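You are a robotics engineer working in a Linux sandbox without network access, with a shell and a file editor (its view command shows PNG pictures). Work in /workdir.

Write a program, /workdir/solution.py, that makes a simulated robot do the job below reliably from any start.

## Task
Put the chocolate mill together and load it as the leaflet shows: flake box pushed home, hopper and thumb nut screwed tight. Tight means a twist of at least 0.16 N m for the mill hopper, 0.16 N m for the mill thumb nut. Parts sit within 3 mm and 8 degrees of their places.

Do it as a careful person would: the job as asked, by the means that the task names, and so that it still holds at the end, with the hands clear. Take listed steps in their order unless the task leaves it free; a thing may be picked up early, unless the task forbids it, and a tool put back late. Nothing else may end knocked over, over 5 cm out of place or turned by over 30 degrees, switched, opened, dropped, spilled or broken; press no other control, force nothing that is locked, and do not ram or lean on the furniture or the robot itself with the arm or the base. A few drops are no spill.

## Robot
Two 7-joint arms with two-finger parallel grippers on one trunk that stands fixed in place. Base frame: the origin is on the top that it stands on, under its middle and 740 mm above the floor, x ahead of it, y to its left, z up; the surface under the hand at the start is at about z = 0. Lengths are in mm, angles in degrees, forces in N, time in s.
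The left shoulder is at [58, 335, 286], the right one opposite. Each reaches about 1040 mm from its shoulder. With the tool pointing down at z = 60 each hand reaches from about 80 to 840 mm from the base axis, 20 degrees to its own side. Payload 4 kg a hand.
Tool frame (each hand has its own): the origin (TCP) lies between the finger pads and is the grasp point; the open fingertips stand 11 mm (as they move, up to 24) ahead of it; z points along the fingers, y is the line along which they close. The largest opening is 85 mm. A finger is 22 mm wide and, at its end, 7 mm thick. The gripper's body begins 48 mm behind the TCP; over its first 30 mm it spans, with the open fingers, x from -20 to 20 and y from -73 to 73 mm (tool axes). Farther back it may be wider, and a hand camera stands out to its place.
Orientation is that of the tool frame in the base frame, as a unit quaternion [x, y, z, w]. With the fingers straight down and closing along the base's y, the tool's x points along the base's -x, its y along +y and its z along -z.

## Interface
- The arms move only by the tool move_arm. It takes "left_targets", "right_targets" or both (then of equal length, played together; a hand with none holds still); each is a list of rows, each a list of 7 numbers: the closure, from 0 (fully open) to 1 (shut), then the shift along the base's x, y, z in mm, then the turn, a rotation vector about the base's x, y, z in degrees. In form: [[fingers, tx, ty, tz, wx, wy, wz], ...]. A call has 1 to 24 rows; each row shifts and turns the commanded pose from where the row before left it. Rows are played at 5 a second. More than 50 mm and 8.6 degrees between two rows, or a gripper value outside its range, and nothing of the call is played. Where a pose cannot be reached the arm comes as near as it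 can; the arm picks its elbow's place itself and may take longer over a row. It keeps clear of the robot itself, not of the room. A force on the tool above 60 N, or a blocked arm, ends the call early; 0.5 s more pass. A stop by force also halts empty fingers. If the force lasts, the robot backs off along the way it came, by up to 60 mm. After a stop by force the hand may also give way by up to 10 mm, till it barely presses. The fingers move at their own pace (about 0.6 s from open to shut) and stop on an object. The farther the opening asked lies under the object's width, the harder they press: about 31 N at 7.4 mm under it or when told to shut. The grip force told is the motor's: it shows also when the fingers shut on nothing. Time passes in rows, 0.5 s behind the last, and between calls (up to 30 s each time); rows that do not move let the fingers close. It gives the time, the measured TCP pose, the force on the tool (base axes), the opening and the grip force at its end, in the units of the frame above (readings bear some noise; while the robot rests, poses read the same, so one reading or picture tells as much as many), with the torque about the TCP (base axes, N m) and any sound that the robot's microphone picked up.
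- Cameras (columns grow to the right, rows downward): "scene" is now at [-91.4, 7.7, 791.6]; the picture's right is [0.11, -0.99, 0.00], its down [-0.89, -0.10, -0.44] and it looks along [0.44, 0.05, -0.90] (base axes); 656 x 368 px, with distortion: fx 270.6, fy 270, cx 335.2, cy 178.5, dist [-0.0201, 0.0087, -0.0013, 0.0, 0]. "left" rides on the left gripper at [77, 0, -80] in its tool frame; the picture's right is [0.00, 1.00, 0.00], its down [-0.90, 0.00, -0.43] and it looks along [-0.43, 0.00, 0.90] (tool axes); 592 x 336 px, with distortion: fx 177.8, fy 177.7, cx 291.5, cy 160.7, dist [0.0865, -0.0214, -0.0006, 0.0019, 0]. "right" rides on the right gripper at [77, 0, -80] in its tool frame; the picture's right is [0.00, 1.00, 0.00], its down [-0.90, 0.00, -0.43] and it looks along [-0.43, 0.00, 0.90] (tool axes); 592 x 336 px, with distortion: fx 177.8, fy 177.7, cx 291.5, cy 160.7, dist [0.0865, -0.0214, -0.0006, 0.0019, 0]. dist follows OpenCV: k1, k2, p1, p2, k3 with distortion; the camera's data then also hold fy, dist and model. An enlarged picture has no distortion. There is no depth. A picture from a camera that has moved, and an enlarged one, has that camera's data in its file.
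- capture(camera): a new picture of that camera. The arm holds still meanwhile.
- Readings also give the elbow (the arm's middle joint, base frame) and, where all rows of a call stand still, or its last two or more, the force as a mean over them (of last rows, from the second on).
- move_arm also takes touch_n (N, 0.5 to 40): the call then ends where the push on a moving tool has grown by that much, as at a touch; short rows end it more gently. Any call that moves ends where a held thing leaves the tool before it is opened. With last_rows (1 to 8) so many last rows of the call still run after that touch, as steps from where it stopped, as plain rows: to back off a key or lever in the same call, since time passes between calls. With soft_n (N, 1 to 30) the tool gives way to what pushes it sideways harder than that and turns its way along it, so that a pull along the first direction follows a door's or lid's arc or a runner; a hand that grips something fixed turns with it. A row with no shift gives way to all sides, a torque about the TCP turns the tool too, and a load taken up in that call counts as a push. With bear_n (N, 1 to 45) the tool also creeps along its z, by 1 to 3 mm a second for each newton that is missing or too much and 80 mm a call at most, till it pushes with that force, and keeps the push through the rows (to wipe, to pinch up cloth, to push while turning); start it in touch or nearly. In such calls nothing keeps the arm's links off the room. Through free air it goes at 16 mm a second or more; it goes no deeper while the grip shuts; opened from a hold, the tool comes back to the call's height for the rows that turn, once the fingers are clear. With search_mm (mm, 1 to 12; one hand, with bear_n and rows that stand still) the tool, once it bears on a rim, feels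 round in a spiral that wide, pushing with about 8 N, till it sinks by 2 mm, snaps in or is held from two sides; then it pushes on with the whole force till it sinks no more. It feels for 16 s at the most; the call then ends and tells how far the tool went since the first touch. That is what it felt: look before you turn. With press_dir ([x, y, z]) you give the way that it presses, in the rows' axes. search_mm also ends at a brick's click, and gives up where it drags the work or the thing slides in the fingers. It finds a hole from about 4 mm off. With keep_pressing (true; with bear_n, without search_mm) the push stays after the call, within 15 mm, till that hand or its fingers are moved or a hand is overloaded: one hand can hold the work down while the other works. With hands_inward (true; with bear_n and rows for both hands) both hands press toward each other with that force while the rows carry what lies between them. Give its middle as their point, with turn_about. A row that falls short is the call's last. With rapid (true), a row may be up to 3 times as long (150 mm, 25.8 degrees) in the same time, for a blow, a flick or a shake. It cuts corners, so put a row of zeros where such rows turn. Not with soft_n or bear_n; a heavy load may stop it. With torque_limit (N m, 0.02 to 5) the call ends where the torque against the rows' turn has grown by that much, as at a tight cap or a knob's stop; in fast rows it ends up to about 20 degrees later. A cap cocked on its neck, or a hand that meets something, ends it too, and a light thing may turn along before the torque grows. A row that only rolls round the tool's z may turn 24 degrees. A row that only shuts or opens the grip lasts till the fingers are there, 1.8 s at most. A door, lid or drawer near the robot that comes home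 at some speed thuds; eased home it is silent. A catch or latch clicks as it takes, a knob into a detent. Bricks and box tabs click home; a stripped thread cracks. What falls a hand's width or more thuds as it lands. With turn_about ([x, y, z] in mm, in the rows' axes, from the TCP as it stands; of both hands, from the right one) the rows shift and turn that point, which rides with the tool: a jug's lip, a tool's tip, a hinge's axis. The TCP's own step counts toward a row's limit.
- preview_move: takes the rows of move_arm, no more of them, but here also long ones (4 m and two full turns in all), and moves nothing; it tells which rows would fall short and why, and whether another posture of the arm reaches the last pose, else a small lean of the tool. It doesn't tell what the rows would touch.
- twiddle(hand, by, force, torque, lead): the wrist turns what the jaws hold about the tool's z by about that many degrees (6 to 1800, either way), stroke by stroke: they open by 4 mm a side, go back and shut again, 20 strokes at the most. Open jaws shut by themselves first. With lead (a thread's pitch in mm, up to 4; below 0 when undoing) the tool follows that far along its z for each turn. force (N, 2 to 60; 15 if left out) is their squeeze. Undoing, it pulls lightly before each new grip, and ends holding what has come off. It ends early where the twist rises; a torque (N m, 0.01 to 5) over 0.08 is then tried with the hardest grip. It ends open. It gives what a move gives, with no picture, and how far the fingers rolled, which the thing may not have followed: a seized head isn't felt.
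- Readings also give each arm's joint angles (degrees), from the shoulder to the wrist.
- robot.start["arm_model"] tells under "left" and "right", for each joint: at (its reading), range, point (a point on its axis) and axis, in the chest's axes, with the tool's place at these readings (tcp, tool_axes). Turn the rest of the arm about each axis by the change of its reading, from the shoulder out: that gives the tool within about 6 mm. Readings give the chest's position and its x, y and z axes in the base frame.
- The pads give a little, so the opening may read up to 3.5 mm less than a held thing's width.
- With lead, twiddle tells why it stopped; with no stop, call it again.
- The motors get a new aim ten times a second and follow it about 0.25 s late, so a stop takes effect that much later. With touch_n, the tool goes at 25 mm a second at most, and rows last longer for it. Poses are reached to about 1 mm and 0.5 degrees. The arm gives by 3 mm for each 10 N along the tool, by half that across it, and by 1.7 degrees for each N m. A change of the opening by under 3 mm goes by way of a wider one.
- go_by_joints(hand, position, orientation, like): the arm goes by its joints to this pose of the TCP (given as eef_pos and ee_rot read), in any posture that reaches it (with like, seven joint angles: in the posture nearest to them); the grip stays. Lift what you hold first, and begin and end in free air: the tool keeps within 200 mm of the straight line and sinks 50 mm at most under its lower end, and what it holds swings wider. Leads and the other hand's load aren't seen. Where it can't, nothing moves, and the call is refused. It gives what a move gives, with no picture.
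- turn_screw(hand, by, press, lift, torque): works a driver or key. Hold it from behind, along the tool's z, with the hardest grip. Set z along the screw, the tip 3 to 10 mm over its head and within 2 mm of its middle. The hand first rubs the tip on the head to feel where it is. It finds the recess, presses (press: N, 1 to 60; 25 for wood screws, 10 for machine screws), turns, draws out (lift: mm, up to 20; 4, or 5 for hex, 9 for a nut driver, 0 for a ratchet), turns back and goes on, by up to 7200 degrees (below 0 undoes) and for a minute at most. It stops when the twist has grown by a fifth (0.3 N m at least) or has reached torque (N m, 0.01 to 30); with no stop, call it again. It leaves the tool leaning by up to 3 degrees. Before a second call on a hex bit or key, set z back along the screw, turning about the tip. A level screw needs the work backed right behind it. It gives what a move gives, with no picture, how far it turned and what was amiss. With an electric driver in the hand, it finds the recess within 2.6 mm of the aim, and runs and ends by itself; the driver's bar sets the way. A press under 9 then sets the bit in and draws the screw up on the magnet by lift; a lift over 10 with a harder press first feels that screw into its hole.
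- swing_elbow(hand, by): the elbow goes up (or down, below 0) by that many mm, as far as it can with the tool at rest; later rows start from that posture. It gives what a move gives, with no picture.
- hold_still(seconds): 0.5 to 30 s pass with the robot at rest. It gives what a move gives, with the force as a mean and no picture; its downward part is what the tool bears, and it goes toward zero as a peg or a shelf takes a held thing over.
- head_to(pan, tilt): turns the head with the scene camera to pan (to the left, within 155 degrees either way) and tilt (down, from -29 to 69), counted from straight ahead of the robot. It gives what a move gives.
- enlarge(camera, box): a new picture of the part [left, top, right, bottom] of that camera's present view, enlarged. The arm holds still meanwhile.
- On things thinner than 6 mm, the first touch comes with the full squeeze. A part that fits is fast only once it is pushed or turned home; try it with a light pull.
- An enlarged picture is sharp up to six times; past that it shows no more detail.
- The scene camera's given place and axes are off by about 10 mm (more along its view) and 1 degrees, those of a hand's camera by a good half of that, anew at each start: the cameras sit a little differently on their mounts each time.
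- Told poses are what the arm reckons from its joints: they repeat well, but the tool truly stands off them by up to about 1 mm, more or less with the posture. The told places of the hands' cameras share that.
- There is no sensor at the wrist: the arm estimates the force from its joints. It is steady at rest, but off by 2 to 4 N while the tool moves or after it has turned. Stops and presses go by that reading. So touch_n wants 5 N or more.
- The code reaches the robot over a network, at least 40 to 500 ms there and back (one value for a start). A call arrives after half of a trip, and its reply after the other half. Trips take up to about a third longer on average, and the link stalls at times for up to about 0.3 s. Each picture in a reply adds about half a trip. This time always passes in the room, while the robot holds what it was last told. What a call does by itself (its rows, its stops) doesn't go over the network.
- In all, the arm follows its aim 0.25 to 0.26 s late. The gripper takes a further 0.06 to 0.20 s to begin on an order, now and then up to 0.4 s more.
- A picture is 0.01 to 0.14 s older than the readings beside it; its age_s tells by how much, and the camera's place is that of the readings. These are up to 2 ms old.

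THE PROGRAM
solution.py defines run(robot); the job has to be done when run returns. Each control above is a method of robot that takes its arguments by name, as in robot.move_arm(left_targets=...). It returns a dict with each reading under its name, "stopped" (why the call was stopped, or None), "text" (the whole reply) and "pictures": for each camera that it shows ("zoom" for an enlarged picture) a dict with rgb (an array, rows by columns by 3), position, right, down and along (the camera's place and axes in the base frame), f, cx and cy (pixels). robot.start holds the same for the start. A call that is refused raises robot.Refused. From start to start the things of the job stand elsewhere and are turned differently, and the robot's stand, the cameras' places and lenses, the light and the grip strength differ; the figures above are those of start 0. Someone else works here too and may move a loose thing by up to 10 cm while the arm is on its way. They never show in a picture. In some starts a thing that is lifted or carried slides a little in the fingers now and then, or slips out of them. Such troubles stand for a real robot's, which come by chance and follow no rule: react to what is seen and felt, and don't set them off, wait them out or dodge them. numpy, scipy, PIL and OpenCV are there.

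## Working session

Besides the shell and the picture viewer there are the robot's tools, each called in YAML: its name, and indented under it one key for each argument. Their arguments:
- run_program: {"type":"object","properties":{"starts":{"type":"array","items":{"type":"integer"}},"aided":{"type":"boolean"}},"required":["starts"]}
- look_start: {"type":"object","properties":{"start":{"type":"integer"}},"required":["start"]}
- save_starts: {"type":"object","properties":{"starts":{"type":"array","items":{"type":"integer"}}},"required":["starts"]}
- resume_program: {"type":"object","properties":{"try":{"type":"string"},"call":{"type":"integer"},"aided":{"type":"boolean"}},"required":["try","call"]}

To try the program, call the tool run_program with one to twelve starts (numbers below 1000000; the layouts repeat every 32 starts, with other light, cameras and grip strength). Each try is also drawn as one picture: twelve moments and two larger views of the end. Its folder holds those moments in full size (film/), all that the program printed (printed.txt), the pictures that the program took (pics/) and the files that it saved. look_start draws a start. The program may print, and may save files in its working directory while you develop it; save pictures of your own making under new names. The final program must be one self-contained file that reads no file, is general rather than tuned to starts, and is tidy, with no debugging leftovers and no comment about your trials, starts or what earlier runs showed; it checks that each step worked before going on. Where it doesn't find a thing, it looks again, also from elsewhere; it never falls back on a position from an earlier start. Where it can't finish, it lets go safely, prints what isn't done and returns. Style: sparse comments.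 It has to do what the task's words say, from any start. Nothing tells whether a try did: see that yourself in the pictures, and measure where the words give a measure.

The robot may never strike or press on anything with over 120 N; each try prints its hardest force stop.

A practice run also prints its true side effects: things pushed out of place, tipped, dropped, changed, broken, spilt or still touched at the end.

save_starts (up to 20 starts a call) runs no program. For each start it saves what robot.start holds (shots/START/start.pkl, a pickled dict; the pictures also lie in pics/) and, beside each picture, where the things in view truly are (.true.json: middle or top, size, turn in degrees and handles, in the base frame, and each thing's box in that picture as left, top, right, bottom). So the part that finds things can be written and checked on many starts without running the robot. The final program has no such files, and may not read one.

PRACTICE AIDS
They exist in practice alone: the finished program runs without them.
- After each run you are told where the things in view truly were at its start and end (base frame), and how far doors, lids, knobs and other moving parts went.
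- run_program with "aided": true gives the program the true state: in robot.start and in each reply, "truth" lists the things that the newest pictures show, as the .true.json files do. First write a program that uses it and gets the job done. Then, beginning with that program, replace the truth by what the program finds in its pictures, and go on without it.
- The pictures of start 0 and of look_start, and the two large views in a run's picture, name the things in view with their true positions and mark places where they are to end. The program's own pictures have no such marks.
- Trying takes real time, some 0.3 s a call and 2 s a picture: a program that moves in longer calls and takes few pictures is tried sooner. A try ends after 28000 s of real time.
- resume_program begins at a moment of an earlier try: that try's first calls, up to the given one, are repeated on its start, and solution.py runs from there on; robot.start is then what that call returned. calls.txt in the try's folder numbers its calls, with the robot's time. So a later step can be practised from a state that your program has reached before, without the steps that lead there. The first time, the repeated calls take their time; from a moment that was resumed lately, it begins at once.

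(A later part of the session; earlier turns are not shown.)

```bash
cd /workdir && cat src/g_room.py src/h_eyes.py
```

```text
# ---------------------------------------------------------------- ways through the room

SWIVELS = (0, 15, -15, 30, -30, 45, -45)
LINK_ROOM = np.interp(range(28), (0, 6, 9, 14), (70, 92, 92, 70))  # along the arm; the elbow is thickest
STYLES = ("even", "roll first", "roll last", "roll midway", "straight", "by rest", "drawn in")


class Room:
    """All that the arms have to keep clear of."""

    def __init__(self, arms, things):
        self.arms, self.things = arms, things
        self.walls, self.boards, self.leaflet = [], [], None
        self.elbow_play = 15

    def other(self, arm):
        return self.arms[arm is self.arms[0]]

    def besides(self, thing, reach=np.inf):
        """The other things whose place is known, within reach of this one."""
        return [other for other in self.things if other is not thing and other.frame is not None
                and (reach == np.inf or length(other.middle - thing.middle) < reach)]

    def place(self, thing, frame):
        """Notes a thing's pose; what is fitted to the base goes with it."""
        thing.frame, base = frame, self.things[0]
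        if thing.is_loose:
            thing.frame = nudged(frame, Z * max(0, -thing.foot))
        for part in self.things:
            if part.fitted and base.frame is not None:
                part.frame = base.frame @ part.seat

    def on_table(self, points, margin=25):
        """Whether a loose part could lie there."""
        sheet, (ahead, far) = apply(LEAFLET_LEAN @ inverse(self.leaflet), points), self.walls[2]
        behind = (sheet[..., 0] > -5) & (np.abs(sheet[..., 1]) < 215)
        inside = np.minimum(self.wall_gap(points), points @ ahead + TABLE_DEPTH - far)
        return (inside > margin) & (points[..., 0] > -90) & ~behind

    def table_spots(self, step, margin):
        spots = np.array([(x, y, 0.0) for x in np.arange(-40, 950, step) for y in np.arange(-900, 901, step)])
        return spots[self.on_table(spots, margin)]

    def wall_gap(self, points):
        gaps = [offset - points @ normal for normal, offset in self.walls]
        gaps[0] = gaps[0] + np.clip(points[..., 2] - COUNTER_HEIGHT, 0, COUNTER_FREE)
        return np.min(gaps, 0)

    def fixture_gap(self, points):
        gap = np.minimum(self.wall_gap(points), TRUNK.depth(points))
        if self.leaflet is not None:
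            gap = np.minimum(gap, LEAFLET.depth(apply(inverse(self.leaflet), points)))
        return gap

    def ground(self, points, spare=0.0):
        """The height of the table or board under each point."""
        height = np.zeros(points.shape[:-1])
        for board in self.boards:
            over = np.abs(apply(inverse(board), points)[..., :2]).max(-1) < BOARD.high[0] + spare
            height = np.where(over, BOARD.high[2], height)
        return height

    def thing_gap(self, points, ignore=()):
        gap = 40.0
        for thing in self.things:
            if thing.frame is not None and thing not in ignore:
                near = points[length(points - thing.middle) < thing.shape.radius + gap]
                if len(near):
                    gap = min(gap, thing.shape.depth(apply(inverse(thing.frame), near)).min())
        return gap

    def arm_is_clear(self, arm, angles, other_bulk):
        links = arm.links(angles)[12:]
        return (within_range(angles) and (self.fixture_gap(links) > LINK_ROOM).all()
                and cdist(links, other_bulk).min() > 2 * LINK_RADIUS + 20
                and cdist(links[-12:], arm.links(angles)[:12]).min() > 2 * LINK_RADIUS + 10)

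    def hand_gap(self, tool, width, load=None, ignore=()):
        """The room that the hand and its load have, less what fixtures need to spare."""
        points = hand_model(round(width))[1]
        points = apply(tool, points if load is None else np.concatenate([points, load]))
        if (points[:, 2] - self.ground(points, 2.5)).min() < 1.2:
            return -1.0
        sparse = points[::5]
        low = sparse[sparse[:, 2] < 340, :2]
        columns = min(length(low - arm.shoulder[:2]).min(initial=1e3) for arm in self.arms) - LINK_RADIUS
        return min(self.fixture_gap(sparse).min() - 12, columns - 12, self.thing_gap(points, ignore))

    def reaches(self, arm, tools):
        """Whether the arm can take all these poses while the other one rests."""
        other = self.other(arm)
        bulk = other.bulk(other.rest)
        return any(all(self.arm_is_clear(arm, posture(arm.shoulder, tool, swivel), bulk) for tool in tools)
                   for swivel in SWIVELS if abs(swivel) <= self.elbow_play)

    @staticmethod
    def sweep(arm, start, goal, style):
        """Poses on a way that turns the joints evenly between halts, or on a straight one."""
        if style == "straight":
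            return straight(start, goal)
        first, last = posture(arm.shoulder, start), posture(arm.shoulder, goal)
        first[6] = arm.angles[6] + wrapped(first[6] - arm.angles[6])
        halts = {"even": [], "roll first": [first] * 2, "roll last": [last] * 2, "roll midway": [(first + last) / 2] * 2,
                 "by rest": [arm.rest] * 2, "drawn in": [np.r_[end[0], arm.rest[1:]] for end in (first, last)]}[style]
        knots = [first, *(np.r_[halt[:6], end[6]] for halt, end in zip(halts, (first, last))), last]
        dense = np.concatenate([np.linspace(a, b, 16) for a, b in zip(knots, knots[1:])])
        frames = [chain(arm.shoulder, angles)[0] for angles in dense]
        steps = np.array([difference(a, b) for a, b in zip(frames, frames[1:])])
        rows = np.r_[0, np.cumsum(np.maximum(length(steps[:, :3]) / 46, length(steps[:, 3:]) / 8) + 1e-6)]
        marks = np.linspace(0, rows[-1], int(rows[-1]) + 2)[1:-1]
        frames = [chain(arm.shoulder, [np.interp(mark, rows, joint) for joint in dense.T])[0] for mark in marks]
        return through(start, [*frames, goal], 49.5, 8.5)

    def ways(self, arm, goal):
        """Ways to the goal on which the hand and its load stay clear, the plainest and lowest first."""
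        start, width = arm.tool, arm.width if arm.load else max(arm.width, arm.opening)
        load = apply(arm.held, arm.load.shape.skin[::5]) if arm.load else None
        sway = arm.load.sway(arm.held, width) if arm.load else None
        needs = [min(14, self.hand_gap(end, width, load, [arm.load]) - 2) for end in (start, goal)]

        def is_clear(tool):
            away = np.array([length(tool[:2, 3] - end[:2, 3]) for end in (start, goal)])
            if arm.load and away.min() > 15 and self.thing_gap(apply(tool, sway), [arm.load]) < 3:
                return False
            return self.hand_gap(tool, width, load, [arm.load]) > min(14, *needs + 0.15 * away)

        lowest = min(start[2, 3], goal[2, 3])
        heights = [lowest] + [height for height in (130, 180, 230, 280, 340, 400) if height > lowest + 15]
        for style, height in itertools.product(STYLES, heights):
            high_start, high_goal = (nudged(end, Z * max(0, height - end[2, 3])) for end in (start, goal))
            way = straight(start, high_start) if height > start[2, 3] else []
            way += self.sweep(arm, high_start, high_goal, style)
            way += straight(high_goal, goal, 35) if height > goal[2, 3] else []
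            if all(map(is_clear, through(start, way, 17, 5))):
                yield way

    def arm_follows(self, arm, angles, way):
        bulk = self.other(arm).bulk()
        cramped = not self.arm_is_clear(arm, angles, bulk)
        for count, frame in enumerate(way):
            angles = follow(arm.shoulder, angles, frame)
            clear = self.arm_is_clear(arm, angles, bulk) and close(chain(arm.shoulder, angles)[0], frame, 4, 2)
            cramped = cramped and not clear and count < 3
            if not clear and not cramped:
                return False
        return True

    def route(self, arm, goal, onward, swivels):
        """A way to the goal, and the posture to take first if the present one won't do."""
        beyond, bulk = through(goal, onward), self.other(arm).bulk()
        others = [angles for angles in (posture(arm.shoulder, arm.tool, swivel) for swivel in swivels)
                  if abs(angles[6] - arm.angles[6]) < 90 and self.arm_is_clear(arm, angles, bulk)]
        for way in self.ways(arm, goal):
            for angles in (None, *others):
                if self.arm_follows(arm, arm.angles if angles is None else angles, way + beyond):
                    return way, angles
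        raise NoWay(f"the {arm.side} arm finds no clear way")

    def travel(self, arm, goal, onward=()):
        """Takes the hand to the goal, in a posture that suits the onward poses too.

        The arm picks its elbow's place itself, so the rest of the way is checked again after each stretch.
        """
        swivels = SWIVELS
        for _ in range(5):
            way, angles = self.route(arm, goal, onward, swivels)
            if angles is not None:
                swivels = [swivel for swivel in swivels if length(posture(arm.shoulder, arm.tool, swivel) - angles) > 1]
                arm.take_posture(angles)
            while self.arm_follows(arm, arm.angles, way + through(goal, onward)):
                if not way:
                    return
                stretch, way = way[:12], way[12:]
                arm.trace(through(arm.tool, stretch, 49.5, 8.5))
                if not close(arm.tool, stretch[-1], 6, 3):
                    raise Setback(f"the {arm.side} hand fell short of its goal")
            note("REPLAN", arm.side, len(way), arm.angles)  #D
        raise NoWay(f"the {arm.side} elbow strays")

    def resting_posture(self, arm):
        """Joints that hold the hand high, out to its own side as far as the walls allow."""
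        def cost(angles):
            gap = self.fixture_gap(arm.bulk(angles)[20:]).min()
            return abs(angles[0] - 35 * np.sign(arm.shoulder[1])) + max(0, LINK_RADIUS + 60 - gap)
        return min((np.array([way, -8, 0, 48, 0, 104, 0.0]) for way in range(-45, 46, 5)), key=cost)

    def park(self, arm):
        rest = chain(arm.shoulder, arm.rest)[0]
        if not close(arm.tool, rest, 8, 4):
            self.travel(arm, rest)


# ---------------------------------------------------------------- looking

LIKELY, SEATED, SURE, CLEAR = 0.45, 0.52, 0.58, 0.8


class Eyes:
    """The three cameras, and what is known of how they sit on their mounts."""

    def __init__(self, robot, room):
        self.robot, self.room = robot, room
        self.lenses = dict(robot.start["pictures"])
        ahead = np.array([(x, y, 0.0) for x in range(0, 450, 8) for y in range(-400, 400, 8)])
        self.wood, self.head_error = wood_tone(self.lenses["scene"], ahead), np.eye(4)

    def behind_arms(self):
        balls = np.concatenate([arm.bulk() for arm in self.room.arms])

        def hidden(points, eye):
            spread = np.sqrt(np.maximum(1 - ((LINK_RADIUS + 4) / length(balls - eye)) ** 2, 0))
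            return (np.float32(unit(points - eye)) @ np.float32(unit(balls - eye)).T > spread).any(-1)
        return hidden

    @staticmethod
    def behind_fingers(arm):
        shape, back = hand_model(round(arm.width))[0], inverse(arm.tool)

        def hidden(points, eye):
            points, eye = apply(back, points), apply(back, eye)
            planes = np.array([19, 13, 10, 5, 0, -5, -10])
            shares = np.clip((planes - eye[0]) / np.minimum(points[..., :1] - eye[0], -1e-3), 0, 1)
            return shape.depth(eye + shares[..., None] * (points - eye)[..., None, :]).min(-1) < 1
        return hidden

    def view(self, picture, arm=None):
        if arm:
            return View(picture, arm.tool @ arm.mount, arm.wood, self.behind_fingers(arm))
        return View(picture, camera_frame(picture) @ self.head_error, self.wood, self.behind_arms())

    def turn_head(self, pan, tilt):
        self.robot.head_to(pan=float(pan), tilt=float(tilt))
        self.lenses["scene"] = self.robot.capture(camera="scene")["pictures"]["scene"]
        return self.view(self.lenses["scene"])

    def enlarged(self, middle, half, arm):
        camera = arm.side if arm else "scene"
        middle = np.clip(middle, half, np.shape(self.lenses[camera]["rgb"])[1::-1] - half)
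        box = np.round(np.r_[middle - half, middle + half]).astype(int).tolist()
        return self.view(self.robot.enlarge(camera=camera, box=box)["pictures"]["zoom"], arm)

    def close_up(self, point, radius, arm=None):
        """An enlarged picture round a point, from a hand's camera or else the head's."""
        wide = self.view(self.lenses[arm.side if arm else "scene"], arm)
        toward = unit(point - wide.frame[:3, 3])
        sideways = unit(np.cross(wide.frame[:3, 1], toward))
        spokes = np.array([sideways, np.cross(toward, sideways)])
        pixels = wide.project(point + radius * np.concatenate([spokes, -spokes]))
        half = wide.size * np.clip((np.ptp(pixels, axis=0) / wide.size).max(), 1 / 6, 0.9) / 2
        return self.enlarged((pixels.min(0) + pixels.max(0)) / 2, half, arm)

    def map_table(self):
        room, plan = self.room, Plan(self.view(self.lenses["scene"]))
        room.walls, room.leaflet = plan.fixtures()
        room.boards = plan.boards(room.on_table(plan.points, 100) & room.on_table(plan.points + 90 * room.walls[2][0]))

    def learn_wood(self, arm):
        """Takes the table's tone as this hand's camera shows it."""
        picture = self.robot.capture(camera=arm.side)["pictures"][arm.side]
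        arm.wood = wood_tone(picture, self.room.table_spots(10, 40))

    def tiles(self, arm=None):
        """Enlarged pictures that between them cover what a camera sees of the table."""
        wide = self.view(self.lenses[arm.side if arm else "scene"], arm)
        spots, views = self.room.table_spots(30, 60), []
        if arm:
            spots = spots[length(spots[:, :2] - arm.tool[:2, 3]) < 420]
        pixels = wide.project(spots[wide.covers(spots, 12)])
        half = wide.size * np.clip(wide.f / wide.frame[2, 3], 0.3, 0.6) / 2
        while len(pixels) > 2 and len(views) < 10:
            covered = (np.abs(pixels - pixels[:, None]) < 0.85 * half).all(-1)
            best = np.argmax(covered @ (1 / covered.sum(1) ** 2))
            views.append(self.enlarged(pixels[best], half, arm))
            pixels = pixels[~covered[best]]
        return views

    def places_to_search(self):
        """Spots that between them lie near all of the table, those hidden from the head first."""
        spots = self.room.table_spots(40, 60)
        weights, near = np.where(self.view(self.lenses["scene"]).covers(spots), 1, 5), cdist(spots, spots) < 150
        while (near @ weights).max() > 2:
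            best = np.argmax(near @ weights)
            weights[near[best]] = 0
            yield spots[best]

    @staticmethod
    def pin_down(thing, view, near, reach, ground=4.0):
        """Searches for the thing as it usually lies, and on its other sides."""
        found = search(thing, view, near, reach, turnings(thing), ground)
        if found.quality < CLEAR and thing.rests:
            rests = [turn(Z * spin) @ rest for rest in thing.rests for spin in range(0, 360, 8)]
            fallen = search(thing, view, near, reach, rests, ground)
            if fallen.merit > 1.15 * max(found.merit, 0):
                found = fallen
        note("pin", thing.name, P(found.frame), found.quality); keep("pin", thing, view, near=near, reach=reach, found=(found.frame, found.quality))  #D
        return found

    def is_vacant(self, thing, point):
        return all(other.shape.depth(apply(inverse(other.frame), point)) > 4
                   and length(other.middle - point) > 15 for other in self.room.besides(thing))

    def find(self, thing, views, arm=None):
        """Looks for the thing in wide pictures and makes sure in a close one."""
        shape, leads, tried = thing.shape, [], []
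        spot = shape.skin[shape.paints == thing.paint].mean(0)
        reach = length(spot - shape.middle) + 0.5 * shape.radius
        upright = [turn(Z * spin) for spin in np.arange(0, thing.period or 1, 12 if thing.period == 360 else 45)]
        fallen = [turn(Z * spin) @ rest for rest in thing.rests for spin in range(0, 360, 20)]
        turns = upright if thing.last_seen is None else upright + fallen
        for view in views:
            points = (view.point_at(pixel, spot[2] + 4) for pixel in hints(thing, view))
            points = (p for p in points if self.room.on_table(p) and view.covers(p) and self.is_vacant(thing, p))
            leads += [(search(thing, view, p, reach, turns, keep=1).quality, p) for p in itertools.islice(points, 4)]
        leads.sort(key=lambda lead: -lead[0])
        note("leads", thing.name, [(round(float(q), 2), p[:2].round().tolist()) for q, p in leads[:5]])  #D
        for _, point in leads:
            if len(tried) < 3 and all(length(point - other) > 25 for other in tried):
                tried.append(point)
                found = self.pin_down(thing, self.close_up(point, reach + shape.radius, arm), point, reach)
                if found.quality > SURE and self.is_vacant(thing, apply(found.frame, shape.middle)):
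                    self.room.place(thing, found.frame)
                    return True
        return False

    def align_head(self, base):
        """Corrects the head camera's place by the base, which the hands have measured."""
        view = self.close_up(base.middle, base.shape.radius + 15)
        found = search(base, view, base.middle, 50, [pose(rotation=base.frame[:3, :3])], 0)
        frame = fit(base.shape, found.frame, view, (2, 1, 0.7, 0.5), (30, 30, 20, 1, 1, 2))
        note("align head", difference(base.frame, frame), found.quality); keep("head", base, view)  #D
        if found.quality > LIKELY:
            self.head_error = self.head_error @ inverse(view.frame) @ base.frame @ inverse(frame) @ view.frame

    def look_at(self, arm, thing, margin):
        """A close picture of a thing, leaving out what the others hide."""
        return self.close_up(thing.middle, thing.shape.radius + margin, arm).past(self.room.besides(thing, 220))

    def inspect(self, arm, thing):
        """From well above: the thing's pose, and those of the things and boards beside it."""
        room, around = self.room, self.close_up(thing.middle, 130, arm)
        room.boards = [fit(BOARD, board, around, (4, 2.5, 1.5, 1), (6, 6, 0.3, 0.1, 0.1, 2))
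                       if length(board[:3, 3] - thing.middle) < 200 else board for board in room.boards]
        for other in room.besides(thing, 130):
            if other.is_loose:
                found = search(other, around, other.middle, 15, [pose(rotation=other.frame[:3, :3])])
                room.place(other, found.frame if found.quality > SURE else other.frame)
        found = self.pin_down(thing, self.look_at(arm, thing, 20), thing.middle, 20, max(thing.foot, 0))
        if found.quality > SURE:
            return room.place(thing, found.frame)
        thing.lose()
        if not self.find(thing, [around], arm):
            raise Mishap("it is no longer where it was")

    def measure(self, arm, thing):
        """From near by: the exact pose of a thing that lies about where it is expected."""
        view, shape, start = self.look_at(arm, thing, 6), thing.shape, thing.frame
        for _ in range(2):
            frame = settle(shape, fit(shape, start, view, (2.5, 1.5, 1, 0.6), (8, 8, 5, 4, 4, 6)), view)
            note("measure", thing.name, P(frame), difference(thing.frame, frame), Sighting(shape, frame, view).quality); keep("measure", thing, view, found=frame)  #D
            if Sighting(shape, frame, view).quality > SURE:
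                thing.frame = frame
                return
            start = self.pin_down(thing, view, thing.middle, 25, max(thing.foot, 0)).frame
        raise Mishap("it is no longer where it was")

    def measure_base(self, arm, base):
        """The base's pose as this camera sees it, past all that is on it or in the hand."""
        view = self.look_at(arm, base, -15)
        frame = fit(base.shape, base.frame, view, (3, 2, 1.2, 0.7, 0.4), (8, 8, 1.5, 0.2, 0.2, 4), grounded(base.frame))
        note("base", P(frame), difference(base.frame, frame), Sighting(base.shape, frame, view).edges); keep("base", base, view, found=frame)  #D
        if Sighting(base.shape, frame, view).edges > LIKELY:
            return self.room.place(base, frame)
        around = self.close_up(base.middle, 200, arm)
        for thing in self.room.things:
            if not thing.is_loose:
                thing.lose()
        if not self.find(base, [around], arm):
            raise Setback("the base is no longer where it was")

    def check_load(self, arm):
        """Sees how the part sits in the fingers. A grip in which it has turned is not trusted again."""
        part, give, best = arm.load, (6, 6, 6, 6, 6, 6), None
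        view = self.look_at(arm, part, 5)
        for tilt, outward, aside in itertools.product(sorted(range(-90, 91, 15), key=abs), (0, 6, 12), (0, -6, 6)):
            start = arm.tool @ slid(arm.held, arm.width, aside, outward, tilt)
            found = Sighting(part.shape, fit(part.shape, start, view, (2.5, 1.5, 1, 0.6, 0.35, 0.25), give), view)
            best = max(best or found, found, key=lambda sighting: sighting.edges)
            if best.edges > SURE:
                break
        note("load", part.name, difference(arm.held, inverse(arm.tool) @ best.frame), best.edges, (aside, outward, tilt)); keep("load", part, view, found=best.frame, tool=arm.tool)  #D
        arm.firm = arm.firm and best.edges > SEATED and close(part.frame, best.frame, 15, 12)
        if best.edges > SEATED:
            arm.held, part.frame = inverse(arm.tool) @ best.frame, best.frame
```

```bash
cd /workdir && cat src/i_job.py
```

```text
# ---------------------------------------------------------------- handling

HOVER, OVERVIEW, ABOVE_TABLE, ABOVE_SPINDLE = 50, 150, 30, SPINDLE_TIP + 9
PLAY, RELEASE, STEEPEST = 13, 9, 78


def facing(point, way):
    """The tool pointing down at a point, its camera toward that heading."""
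    return pose(point) @ turn(Z * way) @ DOWN


def backed(tool, distance):
    return tool @ shift(0, 0, -distance)


def lean(tool):
    return angle_between(tool[:3, 2], -Z)


def awkwardness(arm, tool):
    return (posture(arm.shoulder, tool)[6] / 90) ** 2 + lean(tool) / 15 + length(tool[:3, 3] - arm.shoulder) / 120


class Worker:
    """Finds things, picks them up and puts them down.

    A way is a list of poses for a part, and a placing yields the ways that suit an arm and its hold on the part.
    """

    def __init__(self, robot):
        readings = dict(robot.start)
        self.arms = [Arm(robot, side, readings) for side in ("left", "right")]
        self.base, self.parts = make_base(), make_parts()
        self.room = Room(self.arms, [self.base, *self.parts])
        self.eyes = Eyes(robot, self.room)
        # The arm and grip now in use, and the blame that each has earned with the present part.
        self.using, self.blame = [], collections.Counter()
        self.vain_searches = 0

    def get_ready(self):
        room, eyes, base = self.room, self.eyes, self.base
        eyes.map_table()
        for arm in self.arms:
            arm.rest = room.resting_posture(arm)
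        self.park_arms()
        wide = eyes.turn_head(0.4 * heading(room.table_spots(40, 60).mean(0)), 64)
        eyes.map_table()
        note("walls", [round(w[1]) for w in room.walls], [b[:2, 3] for b in room.boards])  #D
        for arm in self.arms:
            eyes.learn_wood(arm)
        if not eyes.find(base, [wide]):
            self.look_for([base])
        for arm in self.arms:
            self.calibrate(arm)
            room.park(arm)
        eyes.align_head(base)
        eyes.map_table()

    def park_arms(self):
        for arm in sorted(self.arms, key=lambda arm: -abs(arm.tool[1, 3])):
            self.room.park(arm)

    def bring(self, arm, tool, onward=()):
        self.room.park(self.room.other(arm))
        self.room.travel(arm, tool, onward)

    def bring_to_any(self, choices):
        """Takes a hand to the first of these poses that it can get to; gives its arm, or None."""
        room = self.room
        clear = (choice for choice in choices if room.hand_gap(choice[1], 85) > 12 and room.reaches(choice[0], choice[1:]))
        for arm, tool in itertools.islice(clear, 5):
            try:
                arm.opening = arm.opening if arm.load else 85.0
                self.bring(arm, tool)
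                return arm
            except NoWay:
                continue
        return None

    def calibrate(self, arm):
        """Finds how the camera sits on the hand, by looking at the base from three sides."""
        base, sightings = self.base, []
        outward = heading(base.frame[:3, 3] - arm.shoulder)
        for roll, back, height in ((0, 90, 280), (-80, 0, 200), (80, 0, 200), (40, 30, 240), (-40, 30, 240)):
            ways = sorted(range(-150, 151, 10), key=lambda way: abs(way - roll))
            self.bring_to_any((arm, facing(apply(base.frame, Z * height), outward + way) @ shift(-back * side, 0, 0))
                              for side in (1, -1, 0) for way in ways)
            view = self.eyes.close_up(apply(base.frame, (0, -22, 45)), 125, arm)
            frame = search(base, view, base.middle, 45, [pose(rotation=base.frame[:3, :3])], 0).frame
            frame = fit(base.shape, frame, view, (3, 2, 1.5, 1, 0.6, 0.4), (30, 30, 30, 3, 3, 5))
            note("calib", arm.side, P(frame), Sighting(base.shape, frame, view).quality); keep("calib", base, view, found=frame, tool=arm.tool, side=arm.side)  #D
            if Sighting(base.shape, frame, view).edges > SURE:
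                base.frame = grounded(frame)
                sightings.append((arm.tool, view, frame))
            if len(sightings) == 3:
                frame, mount, miss = reconcile(base.shape, sightings, arm.mount)
                note("mount", arm.side, difference(MOUNT, mount), P(frame), miss)  #D
                if miss < 1:
                    base.frame, arm.mount = frame, mount
                    return
                del sightings[0]
        base.lose()
        raise Setback(f"the {arm.side} camera can't make out the base")

    def look_for(self, things):
        """Looks where they were last seen, then from afar, then from close above each part of the table."""
        def all_found(views, arm):
            missing = sorted((thing for thing in things if thing.frame is None), key=lambda thing: -thing.shape.radius)
            return all([self.eyes.find(thing, views, arm) for thing in missing])

        def found_at(spot):
            arm = self.bring_to_any(self.vantages(spot))
            return arm and all_found([self.eyes.close_up(spot, 160, arm)], arm)

        if any(found_at(thing.last_seen * (1, 1, 0)) for thing in things if thing.last_seen is not None):
            return
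        self.park_arms()
        if any(all_found(self.eyes.tiles(arm), arm) for arm in (None, *self.arms)):
            return
        if not any(found_at(spot) for spot in self.eyes.places_to_search()):
            self.vain_searches += 1
            raise Setback("not found: " + ", ".join(thing.name for thing in things if thing.frame is None))

    def vantages(self, spot):
        """Arms and poses from which a hand's camera looks down on a spot, the handiest first."""
        choices = [(awkwardness(arm, tool) + abs(aside) / 40, arm, tool)
                   for way in range(0, 360, 30) for aside in (0, -110, 110, -220, 220) for height in (230, 300)
                   for tool in [facing(spot + Z * height, way) @ shift(-55, aside, 0)] for arm in self.arms]
        return [choice[1:] for choice in sorted(choices, key=lambda choice: choice[0])]

    def plan_grip(self, part, frame, grips, placing, arms):
        """The handiest arm and grip with which the part can be both taken from that pose and placed."""
        room, choices = self.room, []
        for grip in grips:
            tool = frame @ grip.frame
            gap = room.hand_gap(tool, grip.width, ignore=[part]) if lean(tool) < STEEPEST else 0
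            for back in (0, 20, HOVER):
                if gap > 1.5:
                    gap = min(gap, room.hand_gap(backed(tool, back), grip.width + PLAY, ignore=[part]))
            for arm in arms if gap > 1.5 else ():
                cost = (awkwardness(arm, tool) + max(0, 15 - gap) / 2 + grip.drawback
                        + 3 * self.blame[grip] + self.blame[arm])
                choices.append((cost, arm, grip, tool))
        for _, arm, grip, tool in sorted(choices, key=lambda choice: choice[0]):
            if (room.reaches(arm, [tool, backed(tool, HOVER)]) and grip.suits(part.shape)
                    and any(placing(arm, part, inverse(grip.frame), grip.width))):
                return arm, grip
        return None, None

    def usable(self, arm, part, held, width, ways):
        """Of these ways, those that the arm can follow and let go at the end; the handiest first.

        Each gets a start so high that the part would be clear even if it had sagged.
        """
        room, grip = self.room, inverse(held)
        sag = part.sag(ways[0][0] @ grip, held, width)
        for way in sorted(ways, key=lambda way: awkwardness(arm, way[-1] @ grip)):
            way = [nudged(way[0], Z * sag), *way]
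            tools = [frame @ grip for frame in way]
            away = backed(tools[-1], HOVER)
            states = [(tools[-1], width + RELEASE), (away, width + RELEASE)] + [(tool, width) for tool in tools]
            if (lean(away) < STEEPEST and room.reaches(arm, [*tools, away])
                    and all(room.hand_gap(*state, ignore=[part]) > 0 for state in states)):
                yield way

    def look_over(self, arm, part, tool):
        """Inspects the part from above, with the hand turned about as in that pose."""
        tools = (nudged(pose(part.middle, tool[:3, :3]), 0, Z * roll) @ shift(aside, 0, -back)
                 for roll in (0, -45, 45, -90, 90) for back in (OVERVIEW, 100, 220) for aside in (0, -50, -100))
        if self.bring_to_any((arm, tool) for tool in tools):
            self.eyes.inspect(arm, part)

    def take(self, part, grips, placing):
        """Picks the part up so that it can be placed; gives the arm, or None if no grip allows both."""
        arm, grip = self.plan_grip(part, part.frame, grips, placing, self.arms)
        if not arm:
            return None
        self.using = [arm]
        self.look_over(arm, part, part.frame @ grip.frame)
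        for _ in range(4):
            grip = self.plan_grip(part, part.frame, grips, placing, [arm])[1]
            if not grip:
                break
            tool, self.using = part.frame @ grip.frame, [arm, grip]
            note("GRIP", part.name, arm.side, grip.width, grip.drawback, P(tool))  #D
            arm.opening = min(85, grip.width + 40)
            self.bring(arm, backed(tool, HOVER), [tool])
            self.eyes.measure(arm, part)
            if close(tool, part.frame @ grip.frame, 2.5, 3.5):
                self.grasp(arm, part, grip)
                self.lift(arm, part)
                return arm
        raise Mishap("it lies otherwise than it seemed")

    def grasp(self, arm, part, grip):
        tool, arm.opening = part.frame @ grip.frame, grip.width + PLAY
        arm.go(backed(tool, HOVER - 12), 5)
        if arm.feel(tool) > 2.5:
            arm.go(backed(tool, HOVER), 10)
            raise Setback("the fingers met something on their way")
        arm.home_in(tool)
        arm.set_opening(0)
        if not -5 < arm.width - grip.width < 2.5:
            self.let_go(arm, grip.width + PLAY)
            raise Setback("the fingers missed it")

    def lift(self, arm, part):
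        tool, on_spindle = arm.tool, self.is_on_spindle(part)
        arm.load, arm.held, arm.firm = part, inverse(tool) @ part.frame, True
        rise = ABOVE_SPINDLE - part.foot if on_spindle else ABOVE_TABLE + part.sag(tool, arm.held, arm.width)
        lifts = (nudged(tool, Z * rise * share) for share in (1, 0.7, 0.4))
        goal = next((lift for lift in lifts if self.room.reaches(arm, [lift])), backed(tool, HOVER))
        if not on_spindle:
            arm.go(goal, 15)
        elif arm.feel(goal) > 6:
            arm.feel(tool)
            self.let_go(arm)
            raise Setback("it is stuck on the spindle")

    def is_on_spindle(self, part):
        return length(apply(inverse(self.base.frame), part.frame[:3, 3])[:2]) < 22

    @staticmethod
    def let_go(arm, opening=0):
        arm.load = None
        arm.set_opening(max(opening, arm.width + RELEASE))
        arm.go(backed(arm.tool, HOVER), 15)

    def free_spots(self, part):
        """A few flat spots with room round them, well within reach and near the part."""
        room, radius = self.room, part.shape.radius
        spots = room.table_spots(20, 110)
        ring = np.array([apply(turn(Z * way), X * (radius + 10)) for way in range(0, 360, 20)])
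        heights = room.ground(spots[:, None] + ring)
        spots = (spots + Z * heights[:, :1])[np.ptp(heights, axis=1) == 0]
        gap = np.min([thing.shape.depth(apply(inverse(thing.frame), spots + Z * 5)) for thing in room.besides(part)]
                     + [room.fixture_gap(spots) - 30, PASSAGE.depth(apply(inverse(self.base.frame), spots + Z * 30))], 0)
        gap = gap - radius
        spans = np.array([length(spots[:, :2] - arm.shoulder[:2]) for arm in self.arms])
        cost = (np.maximum(70 - gap, 0) / 10 + np.maximum(330 - spans.min(0), 0) / 30
                + np.maximum(spans.max(0) - 600, 0) / 60 + length(spots - part.middle) / 150)
        chosen = []
        for spot in spots[gap > 15][np.argsort(cost[gap > 15])]:
            if len(chosen) < 6 and all(length(spot - other) > 90 for other in chosen):
                chosen.append(spot)
        return chosen

    def setting_down(self, part, rest, topple, drop, afterwards=None):
        """A placing that leaves the part, turned like rest, on a free spot from which it can be placed afterwards.

        Where the hand would meet the table, the part is let go leaning by up to topple, and up to drop mm high.
        """
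        spots = self.free_spots(part)

        def standing(turning):
            centred = turning @ pose(-part.shape.middle)
            return pose(-Z * apply(centred, part.shape.skin)[:, 2].min()) @ centred

        @functools.cache
        def is_useful(number, spin):
            frame = pose(spots[number]) @ turn(Z * spin) @ standing(rest)
            return not afterwards or self.plan_grip(part, frame, part.grips, afterwards, self.arms)[0]

        def release(held, width):
            pointing = (rest @ inverse(held))[:3, 2]
            for tilt in range(0, topple + 1, 10):
                frame = standing(turn(unit(np.cross(pointing, -Z)) * tilt) @ rest)
                above = max(0, 2 - apply(frame @ inverse(held), hand_model(round(width + RELEASE))[1])[:, 2].min(),
                            2 - apply(frame @ inverse(held), hand_model(round(width))[1])[:, 2].min())
                if above < drop and lean(frame @ inverse(held)) < STEEPEST:
                    return nudged(frame, Z * above)
            return None

        def placing(arm, _, held, width):
            frame = release(held, width)
            for number, spot in enumerate(() if frame is None else spots):
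                ends = [pose(spot) @ turn(Z * spin) @ frame for spin in range(0, 360, 30)]
                for way in self.usable(arm, part, held, width, [[nudged(end, Z * ABOVE_TABLE), end] for end in ends]):
                    if is_useful(number, round(heading((way[-1] @ inverse(frame))[:3, 0])) % (part.period or 1)):
                        yield way
        return placing

    def set_out(self, arm, placing):
        """Takes the load to the start of a way; gives that way."""
        for way in itertools.islice(placing(arm, arm.load, arm.held, arm.width), 16):
            tools = [frame @ inverse(arm.held) for frame in way]
            with contextlib.suppress(NoWay):
                self.bring(arm, tools[0], tools[1:])
                return way
        raise NoWay(f"the {arm.side} hand can't place it as it holds it")

    def carry(self, arm, placing):
        """Takes the load to the start of a way and sees that it is there; gives the rest of that way."""
        for _ in range(3):
            way = self.set_out(arm, placing)
            self.eyes.check_load(arm)
            if close(arm.load.frame, way[0], 4.5, 4.5):
                return way[1:]
        raise Setback("it keeps sliding in the fingers")

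    def put_down(self, arm, placing):
        end = self.carry(arm, placing)[-1] @ inverse(arm.held)
        if arm.feel(nudged(end, Z * 10)) < 2.5:
            arm.feel(nudged(end, -Z), 2)
        self.let_go(arm)

    def put_away(self, arm):
        """Puts down what the hand holds, on whichever side it can."""
        part = arm.load
        for drop, rest in itertools.product((8, 20), (UPRIGHT, *part.rests, pose(rotation=part.frame[:3, :3]))):
            with contextlib.suppress(NoWay):
                return self.put_down(arm, self.setting_down(part, rest, 30, drop))
        arm.feel(nudged(arm.tool, -Z * part.foot))
        self.let_go(arm)

    def rearrange(self, part, afterwards):
        """Stands the part up where it is easier to take, or turns it nearer to upright; tells whether it could."""
        tilt = angle_between(part.frame[:3, 2], Z)
        goals = [(UPRIGHT, 10, 3, afterwards), (UPRIGHT, 30, 10, afterwards), (UPRIGHT, 30, 10)]
        goals += [(rest, topple, 8) for topple in (10, 30) for rest in part.rests
                  if angle_between(rest[:3, 2], Z) < tilt - 20]
        if any(length((spot - part.middle)[:2]) > 50 for spot in self.free_spots(part)[:1]):
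            goals.append((pose(rotation=part.frame[:3, :3]), 0, 8))
        for goal in [*goals, (UPRIGHT, 50, 10), (UPRIGHT, 70, 15)]:
            placing = self.setting_down(part, *goal)
            if arm := self.take(part, part.spare_grips, placing):
                self.put_down(arm, placing)
                return True
        return False
```

```bash
cd /workdir && cat src/j_fit.py
```

```text
# ---------------------------------------------------------------- the job

# Twists in N m: where running a thread down ends, what counts as tight, and what tightening aims for.
SNUG, TIGHT, FIRM = 0.22, 0.28, 0.45
ATTEMPTS = 24


class Fitter(Worker):
    """Fits each part to the base."""

    def __init__(self, robot):
        super().__init__(robot)
        self.box, self.crank, self.tight = self.parts[0], self.parts[-2], []

    def mounting(self, arm, part, held, width):
        """The placing that brings a part to its seat; a thread has to lie along the tool's z."""
        askew = angle_between(held[:3, 2], -Z)
        if part is self.box:
            steps = [shift(0, -90, DECK + 25), shift(0, -90, DECK + 0.7), shift(0, -part.slack, 0.7) @ part.seat]
        elif askew > 20 or part.thread and (askew > 4 or length(held[:2, 3]) > 2.5):
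            return
        else:
            steps = [shift(0, 0, ABOVE_SPINDLE), shift(0, 0, part.slack + part.seat[2, 3])]
        ways = [[self.base.frame @ step @ turn(Z * spin) for step in steps] for spin in range(0, 360, part.period or 15)]
        yield from self.usable(arm, part, held, width, ways)

    def line_up(self, arm):
        """Holds the part before its seat, as the hand's camera sees both; gives the tool's poses from there on."""
        base = self.base
        for _ in range(4):
            steps = inverse(base.frame) @ self.carry(arm, self.mounting) @ inverse(arm.held)
            if not arm.firm:
                raise Setback("it sits badly in the fingers")
            planned = base.frame
            self.eyes.measure_base(arm, base)
            note("LINE UP", arm.load.name, difference(planned, base.frame), "held", arm.held[:3, 3], angle_between(arm.held[:3, 2], -Z))  #D
            if close(planned, base.frame, 4, 4):
                arm.go(base.frame @ steps[0], 12)
                return base.frame @ steps
        raise Setback("the base keeps moving")

    def off_seat(self, part):
        """The part's place, counted from its seat along the base's axes."""
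        return apply(inverse(self.base.frame), part.frame[:3, 3]) - part.seat[:3, 3]

    def is_within(self, part, limits):
        return bool((np.abs(self.off_seat(part)) < limits).all())

    def thread_on(self, arm):
        """Lowers the part over the spindle, till it rests or the hand can't follow."""
        part = arm.load
        above, end = self.line_up(arm)
        part.seat = pose(part.seat[:3, 3]) @ turn(Z * heading((inverse(self.base.frame) @ end @ arm.held)[:3, 0]))
        arm.home_in(above)
        for searches in range(3):
            arm.feel(nudged(end, Z * (0 if part.slack else -2)), 3)
            note("LOWERED", part.name, self.off_seat(part) - Z * part.slack)  #D
            if self.off_seat(part)[2] < part.slack + (part.thread + 2.5 if part.thread else 5.5):
                return
            height = arm.tool[2, 3]
            if searches < 2:
                arm.play([np.zeros(6)] * 2, bear_n=8, search_mm=3, press_dir=[0, 0, -1])
            if arm.tool[2, 3] > height - 2:
                break
            end = nudged(arm.tool, Z * (end[2, 3] - arm.tool[2, 3]))
        arm.feel(above)
        raise Setback("it caught on its way down")

    def screw_tight(self, arm, part):
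        """Runs the part in the fingers down its thread, nips it up and lets go."""
        start, opening, arm.load = arm.tool, arm.width + RELEASE, None
        for _ in range(int(part.thread / part.lead / 2) + 2):
            reply = arm.call("twiddle", hand=arm.side, by=900, force=25, torque=SNUG, lead=part.lead)
            if "torque asked" in reply["text"]:
                break
        arm.opening = opening
        arm.go(pose(arm.tool[:3, 3], start[:3, :3]), 5)
        if any(self.nip_up(arm) > TIGHT for _ in range(3)):
            self.tight.append(part)
        arm.go(backed(arm.tool, HOVER), 15)

    @staticmethod
    def nip_up(arm):
        """Grips, turns on in small steps and opens again; gives the twist that was borne."""
        opening = arm.opening
        arm.set_opening(0)
        twists = [arm.twist]
        while len(twists) < 10 and twists[-1] - twists[0] < FIRM:
            arm.play([np.r_[0, 0, 0, Z * -1.5], np.zeros(6)])
            twists.append(arm.twist)
        arm.set_opening(opening)
        note("TWIST", np.array(twists) - arm.twist)  #D
        return max(twists) - max(twists[0], arm.twist)

    def screw_again(self, part):
        """Takes hold of a part that is already on its thread."""
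        arm, grip = self.plan_grip(part, part.frame, part.grips, self.mounting, self.arms)
        if not arm:
            raise Setback("no hand can get at it")
        self.using = [arm, grip]
        self.bring(arm, backed(part.frame @ grip.frame, HOVER), [part.frame @ grip.frame])
        self.grasp(arm, part, grip)
        self.screw_tight(arm, part)
        self.check_seat(arm, part)

    def slide_in(self, arm):
        above, before, inside = self.line_up(arm)
        if arm.feel(before) < 3:
            arm.home_in(before)
            left = arm.feel(inside, 3)
            if left < 10 or left < 25 and self.plan_knob_push(inverse(self.base.frame) @ self.box.frame):
                return
            arm.go(before, 10)
        arm.go(above, 10)
        raise Setback("it caught on its way in")

    def plan_push(self, start, end, pushed):
        """An arm and its poses to push with shut fingers between two points of the base's frame, or None."""
        room, choices = self.room, []
        for way, forward, sideways in itertools.product(range(0, 360, 30), (0, -15, 20), (0, 20, -20, 40, -40)):
            hand = turn(Y * sideways) @ turn(X * forward) @ facing((0, 0, 0), way)
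            hand = hand @ shift(*-np.sign(hand[1, :2].round(1)) * (11, 7.5), 7 - fingertip(0))
            tools = [self.base.frame @ pose(point) @ hand for point in (start + (0, -8, 45), start - Y * 8, end)]
            choices += [(awkwardness(arm, tools[1]) + 2 * (way % 90 > 0) + 2 * (arm not in self.using)
                         + 2 * self.blame[arm], arm, tools) for arm in self.arms]
        for _, arm, tools in sorted(choices, key=lambda choice: choice[0]):
            if room.reaches(arm, tools) and all(room.hand_gap(tool, 0, ignore=[pushed] * (tool is tools[-1])) > 3
                                                for tool in tools):
                return arm, tools
        return None

    def plan_knob_push(self, placed):
        knob = (0, BOX_KNOB_END, BOX_KNOB_HEIGHT)
        return self.plan_push(apply(placed, knob), apply(self.box.seat, knob), self.box)

    def push(self, plan, force):
        if not plan:
            raise Setback("no hand can get there to push")
        arm, (above, before, end) = plan
        inward, arm.opening, self.using = self.base.frame[:3, 1], 0, [arm]
        self.bring(arm, above, [before, end])
        if arm.feel(before) < 3:
            if not arm.go(nudged(end, inward * -6), 5, touch_n=force):
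                arm.go(nudged(end, inward * 5), 1.5, touch_n=force)
            arm.go(nudged(arm.tool, inward * -8), 10)
        arm.go(nudged(arm.tool, Z * 45), 15)
        return arm

    def make_room(self):
        """Eases the base back a little if its drawer faces the robot too closely for a hand."""
        box, base = self.box, self.base
        if self.plan_knob_push(shift(0, -box.slack, 0) @ box.seat) and any(
                any(self.mounting(arm, box, inverse(grip.frame), grip.width))
                for grip in box.grips if grip.drawback < 4 for arm in self.arms):
            return
        lintel, rear = np.array([0, HOUSING_FRONT, HOUSING_TOP - 10.0]), base.shape.skin[base.shape.skin[:, 1] > 20]
        for distance in (38, 22):
            goal = base.frame @ shift(0, distance + 5, 0)
            if self.room.thing_gap(apply(goal, rear), [base]) > 3:
                arm = self.push(self.plan_push(lintel, lintel + Y * distance, base), 30)
                base.frame = base.frame @ shift(0, distance, 0)
                return self.eyes.measure_base(self.look_down(arm, base) or arm, base)

    def look_down(self, arm, part, roll=0):
        """Takes a hand above the base, to where its camera sees the part's seat; gives its arm."""
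        base = self.base
        if part is self.box:
            way, rolls = heading(-base.frame[:3, 1]), (0, 45, -45, 90, -90)
            points = [(0, -50, 200), (0, -100, 200), (0, -20, 200), (70, -90, 240), (-70, -90, 240)]
        else:
            way, rolls = heading(arm.tool[:3, 0]), (0, 45, -45, 90, -90, 180)
            points = [(0, 0, SPINDLE_TIP + 65)]
        return self.bring_to_any((hand, facing(apply(base.frame, point), way + roll + more))
                                 for hand in (arm, self.room.other(arm)) for point in points for more in rolls
                                 if part is not self.box or point[1] - 77 * np.cos(np.radians(roll + more)) < -85)

    def check_seat(self, arm, part):
        """Looks whether the part is on its seat, or has stuck on its way there."""
        base, shape = self.base, part.shape
        outward, travel = (-Y, 70) if part is self.box else (Z, SPINDLE_TIP - part.seat[2, 3])
        # The crank droops on its square till the nut holds it down.
        droops, limits = ((0, 3, 6, 9), (2.5, 2.5, 6.5)) if part is self.crank else ((0,), (2.5, 2.5, 3))
        starts = [pose(outward * distance) @ part.seat @ turn(Y * droop)
                  for distance in np.arange(0, travel + 4, 4) for droop in droops]
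        give = (*1 + 2 * abs(outward), *[1 + droops[-1] / 4] * 2, 8)
        for roll in (0, 60):
            arm = self.look_down(arm, part, roll) or arm
            self.eyes.measure_base(arm, base)
            part.frame = base.frame @ part.seat
            view = self.eyes.look_at(arm, part, 15)
            best = max((Sighting(shape, fit(shape, base.frame @ start, view, (2, 1.2, 0.7, 0.4), give), view)
                        for start in starts), key=lambda sighting: sighting.edges)
            note("SEAT", part.name, difference(part.seat, inverse(base.frame) @ best.frame), best.edges); keep("seat", part, view, found=best.frame, others={t.name: t.frame for t in self.room.besides(part, 220)})  #D
            part.frame = best.frame if best.edges > SEATED else None
            if part.frame is not None:
                part.fitted = self.is_within(part, limits) and (not part.thread or part in self.tight)
                return
        raise Setback("it is not on its seat")

    def push_home(self):
        arm = self.push(self.plan_knob_push(inverse(self.base.frame) @ self.box.frame), TOUCH)
        self.box.frame = self.base.frame @ self.box.seat
        self.check_seat(arm, self.box)

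    def fit_part(self, arm, part):
        if part is self.box:
            self.slide_in(arm)
            self.let_go(arm)
            return self.push_home()
        self.thread_on(arm)
        if part.thread:
            self.screw_tight(arm, part)
        else:
            self.let_go(arm)
        part.frame = self.base.frame @ part.seat
        self.check_seat(arm, part)

    def obstacles(self):
        """The parts that lie where the box has to pass."""
        return [part for part in self.room.besides(self.box) if part.is_loose
                and PASSAGE.depth(apply(inverse(self.base.frame) @ part.frame, part.shape.skin)).min() < 0]

    def find_again(self, part):
        """What has got lost over the base may have fallen into its place."""
        if part.last_seen is not None and length((part.last_seen - self.base.middle)[:2]) < 90:
            with contextlib.suppress(Setback):
                return self.check_seat(min(self.arms, key=lambda arm: arm.tool[2, 3]), part)
        self.look_for([part])

    def advance(self, part):
        """Takes the next step that the part needs."""
        holder = next((arm for arm in self.arms if arm.load), None)
        if self.base.frame is None:
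            self.look_for([self.base])
        elif holder:
            trusted = holder.load is part and holder.firm and self.blame[self.using[-1]] < 2
            if trusted and any(self.mounting(holder, part, holder.held, holder.width)):
                self.fit_part(holder, part)
            else:
                self.put_away(holder)
        elif part.frame is None:
            self.find_again(part)
        elif lost := [other for other in self.parts if other.frame is None and other.last_seen is not None]:
            self.look_for(lost)
        elif part is self.box and any(self.rearrange(other, self.mounting) for other in self.obstacles()):
            return
        elif part is self.box and self.is_within(part, (4, 75, 4)):
            self.push_home()
        elif part.thread and self.is_within(part, (2, 2, part.thread + 1.2)):
            self.screw_again(part)
        elif arm := self.take(part, part.grips, self.mounting):
            self.fit_part(arm, part)
        elif not any(self.rearrange(other, self.mounting) for other in [part, *self.room.besides(part, 100)]
                     if other.is_loose):
            part.lose()
            raise Setback("no hand can get at it")

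    def attempt(self, name, step, *arguments):
        """Runs a step, and tells whether it went without a setback."""
        try:
            step(*arguments)
            return True
        except Exception as trouble:
            print(f"{name}: {trouble}")
            note("SETBACK", name, trouble if isinstance(trouble, Setback) else "BUG " + _tb.format_exc())  #D
            self.blame.update(dict.fromkeys(self.using, getattr(trouble, "blame", 1)))
            self.room.elbow_play = 30
            return False

    def install(self, part):
        self.using, self.blame, self.room.elbow_play = [], collections.Counter(), 15
        for _ in range(ATTEMPTS):
            if not part.fitted and self.vain_searches < 3:
                self.attempt(part.name, self.advance, part)
        return part.fitted

    def assemble(self):
        if not any(self.attempt("getting ready", self.get_ready) for _ in range(3)):
            return
        self.attempt("survey", self.look_for, self.parts)
        self.attempt("base", self.make_room)
        for part in self.parts:
            if not self.install(part):
                return

    def stand_back(self):
        for arm in self.arms:
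            if arm.load:
                self.attempt(arm.load.name, self.put_away, arm)
        self.attempt("standing back", self.park_arms)


def run(robot):
    fitter = Fitter(robot)
    fitter.assemble()
    fitter.stand_back()
    missing = [part.name for part in fitter.parts if not part.fitted]
    print("Not fitted: " + ", ".join(missing) if missing else "The mill is assembled and loaded.")
```

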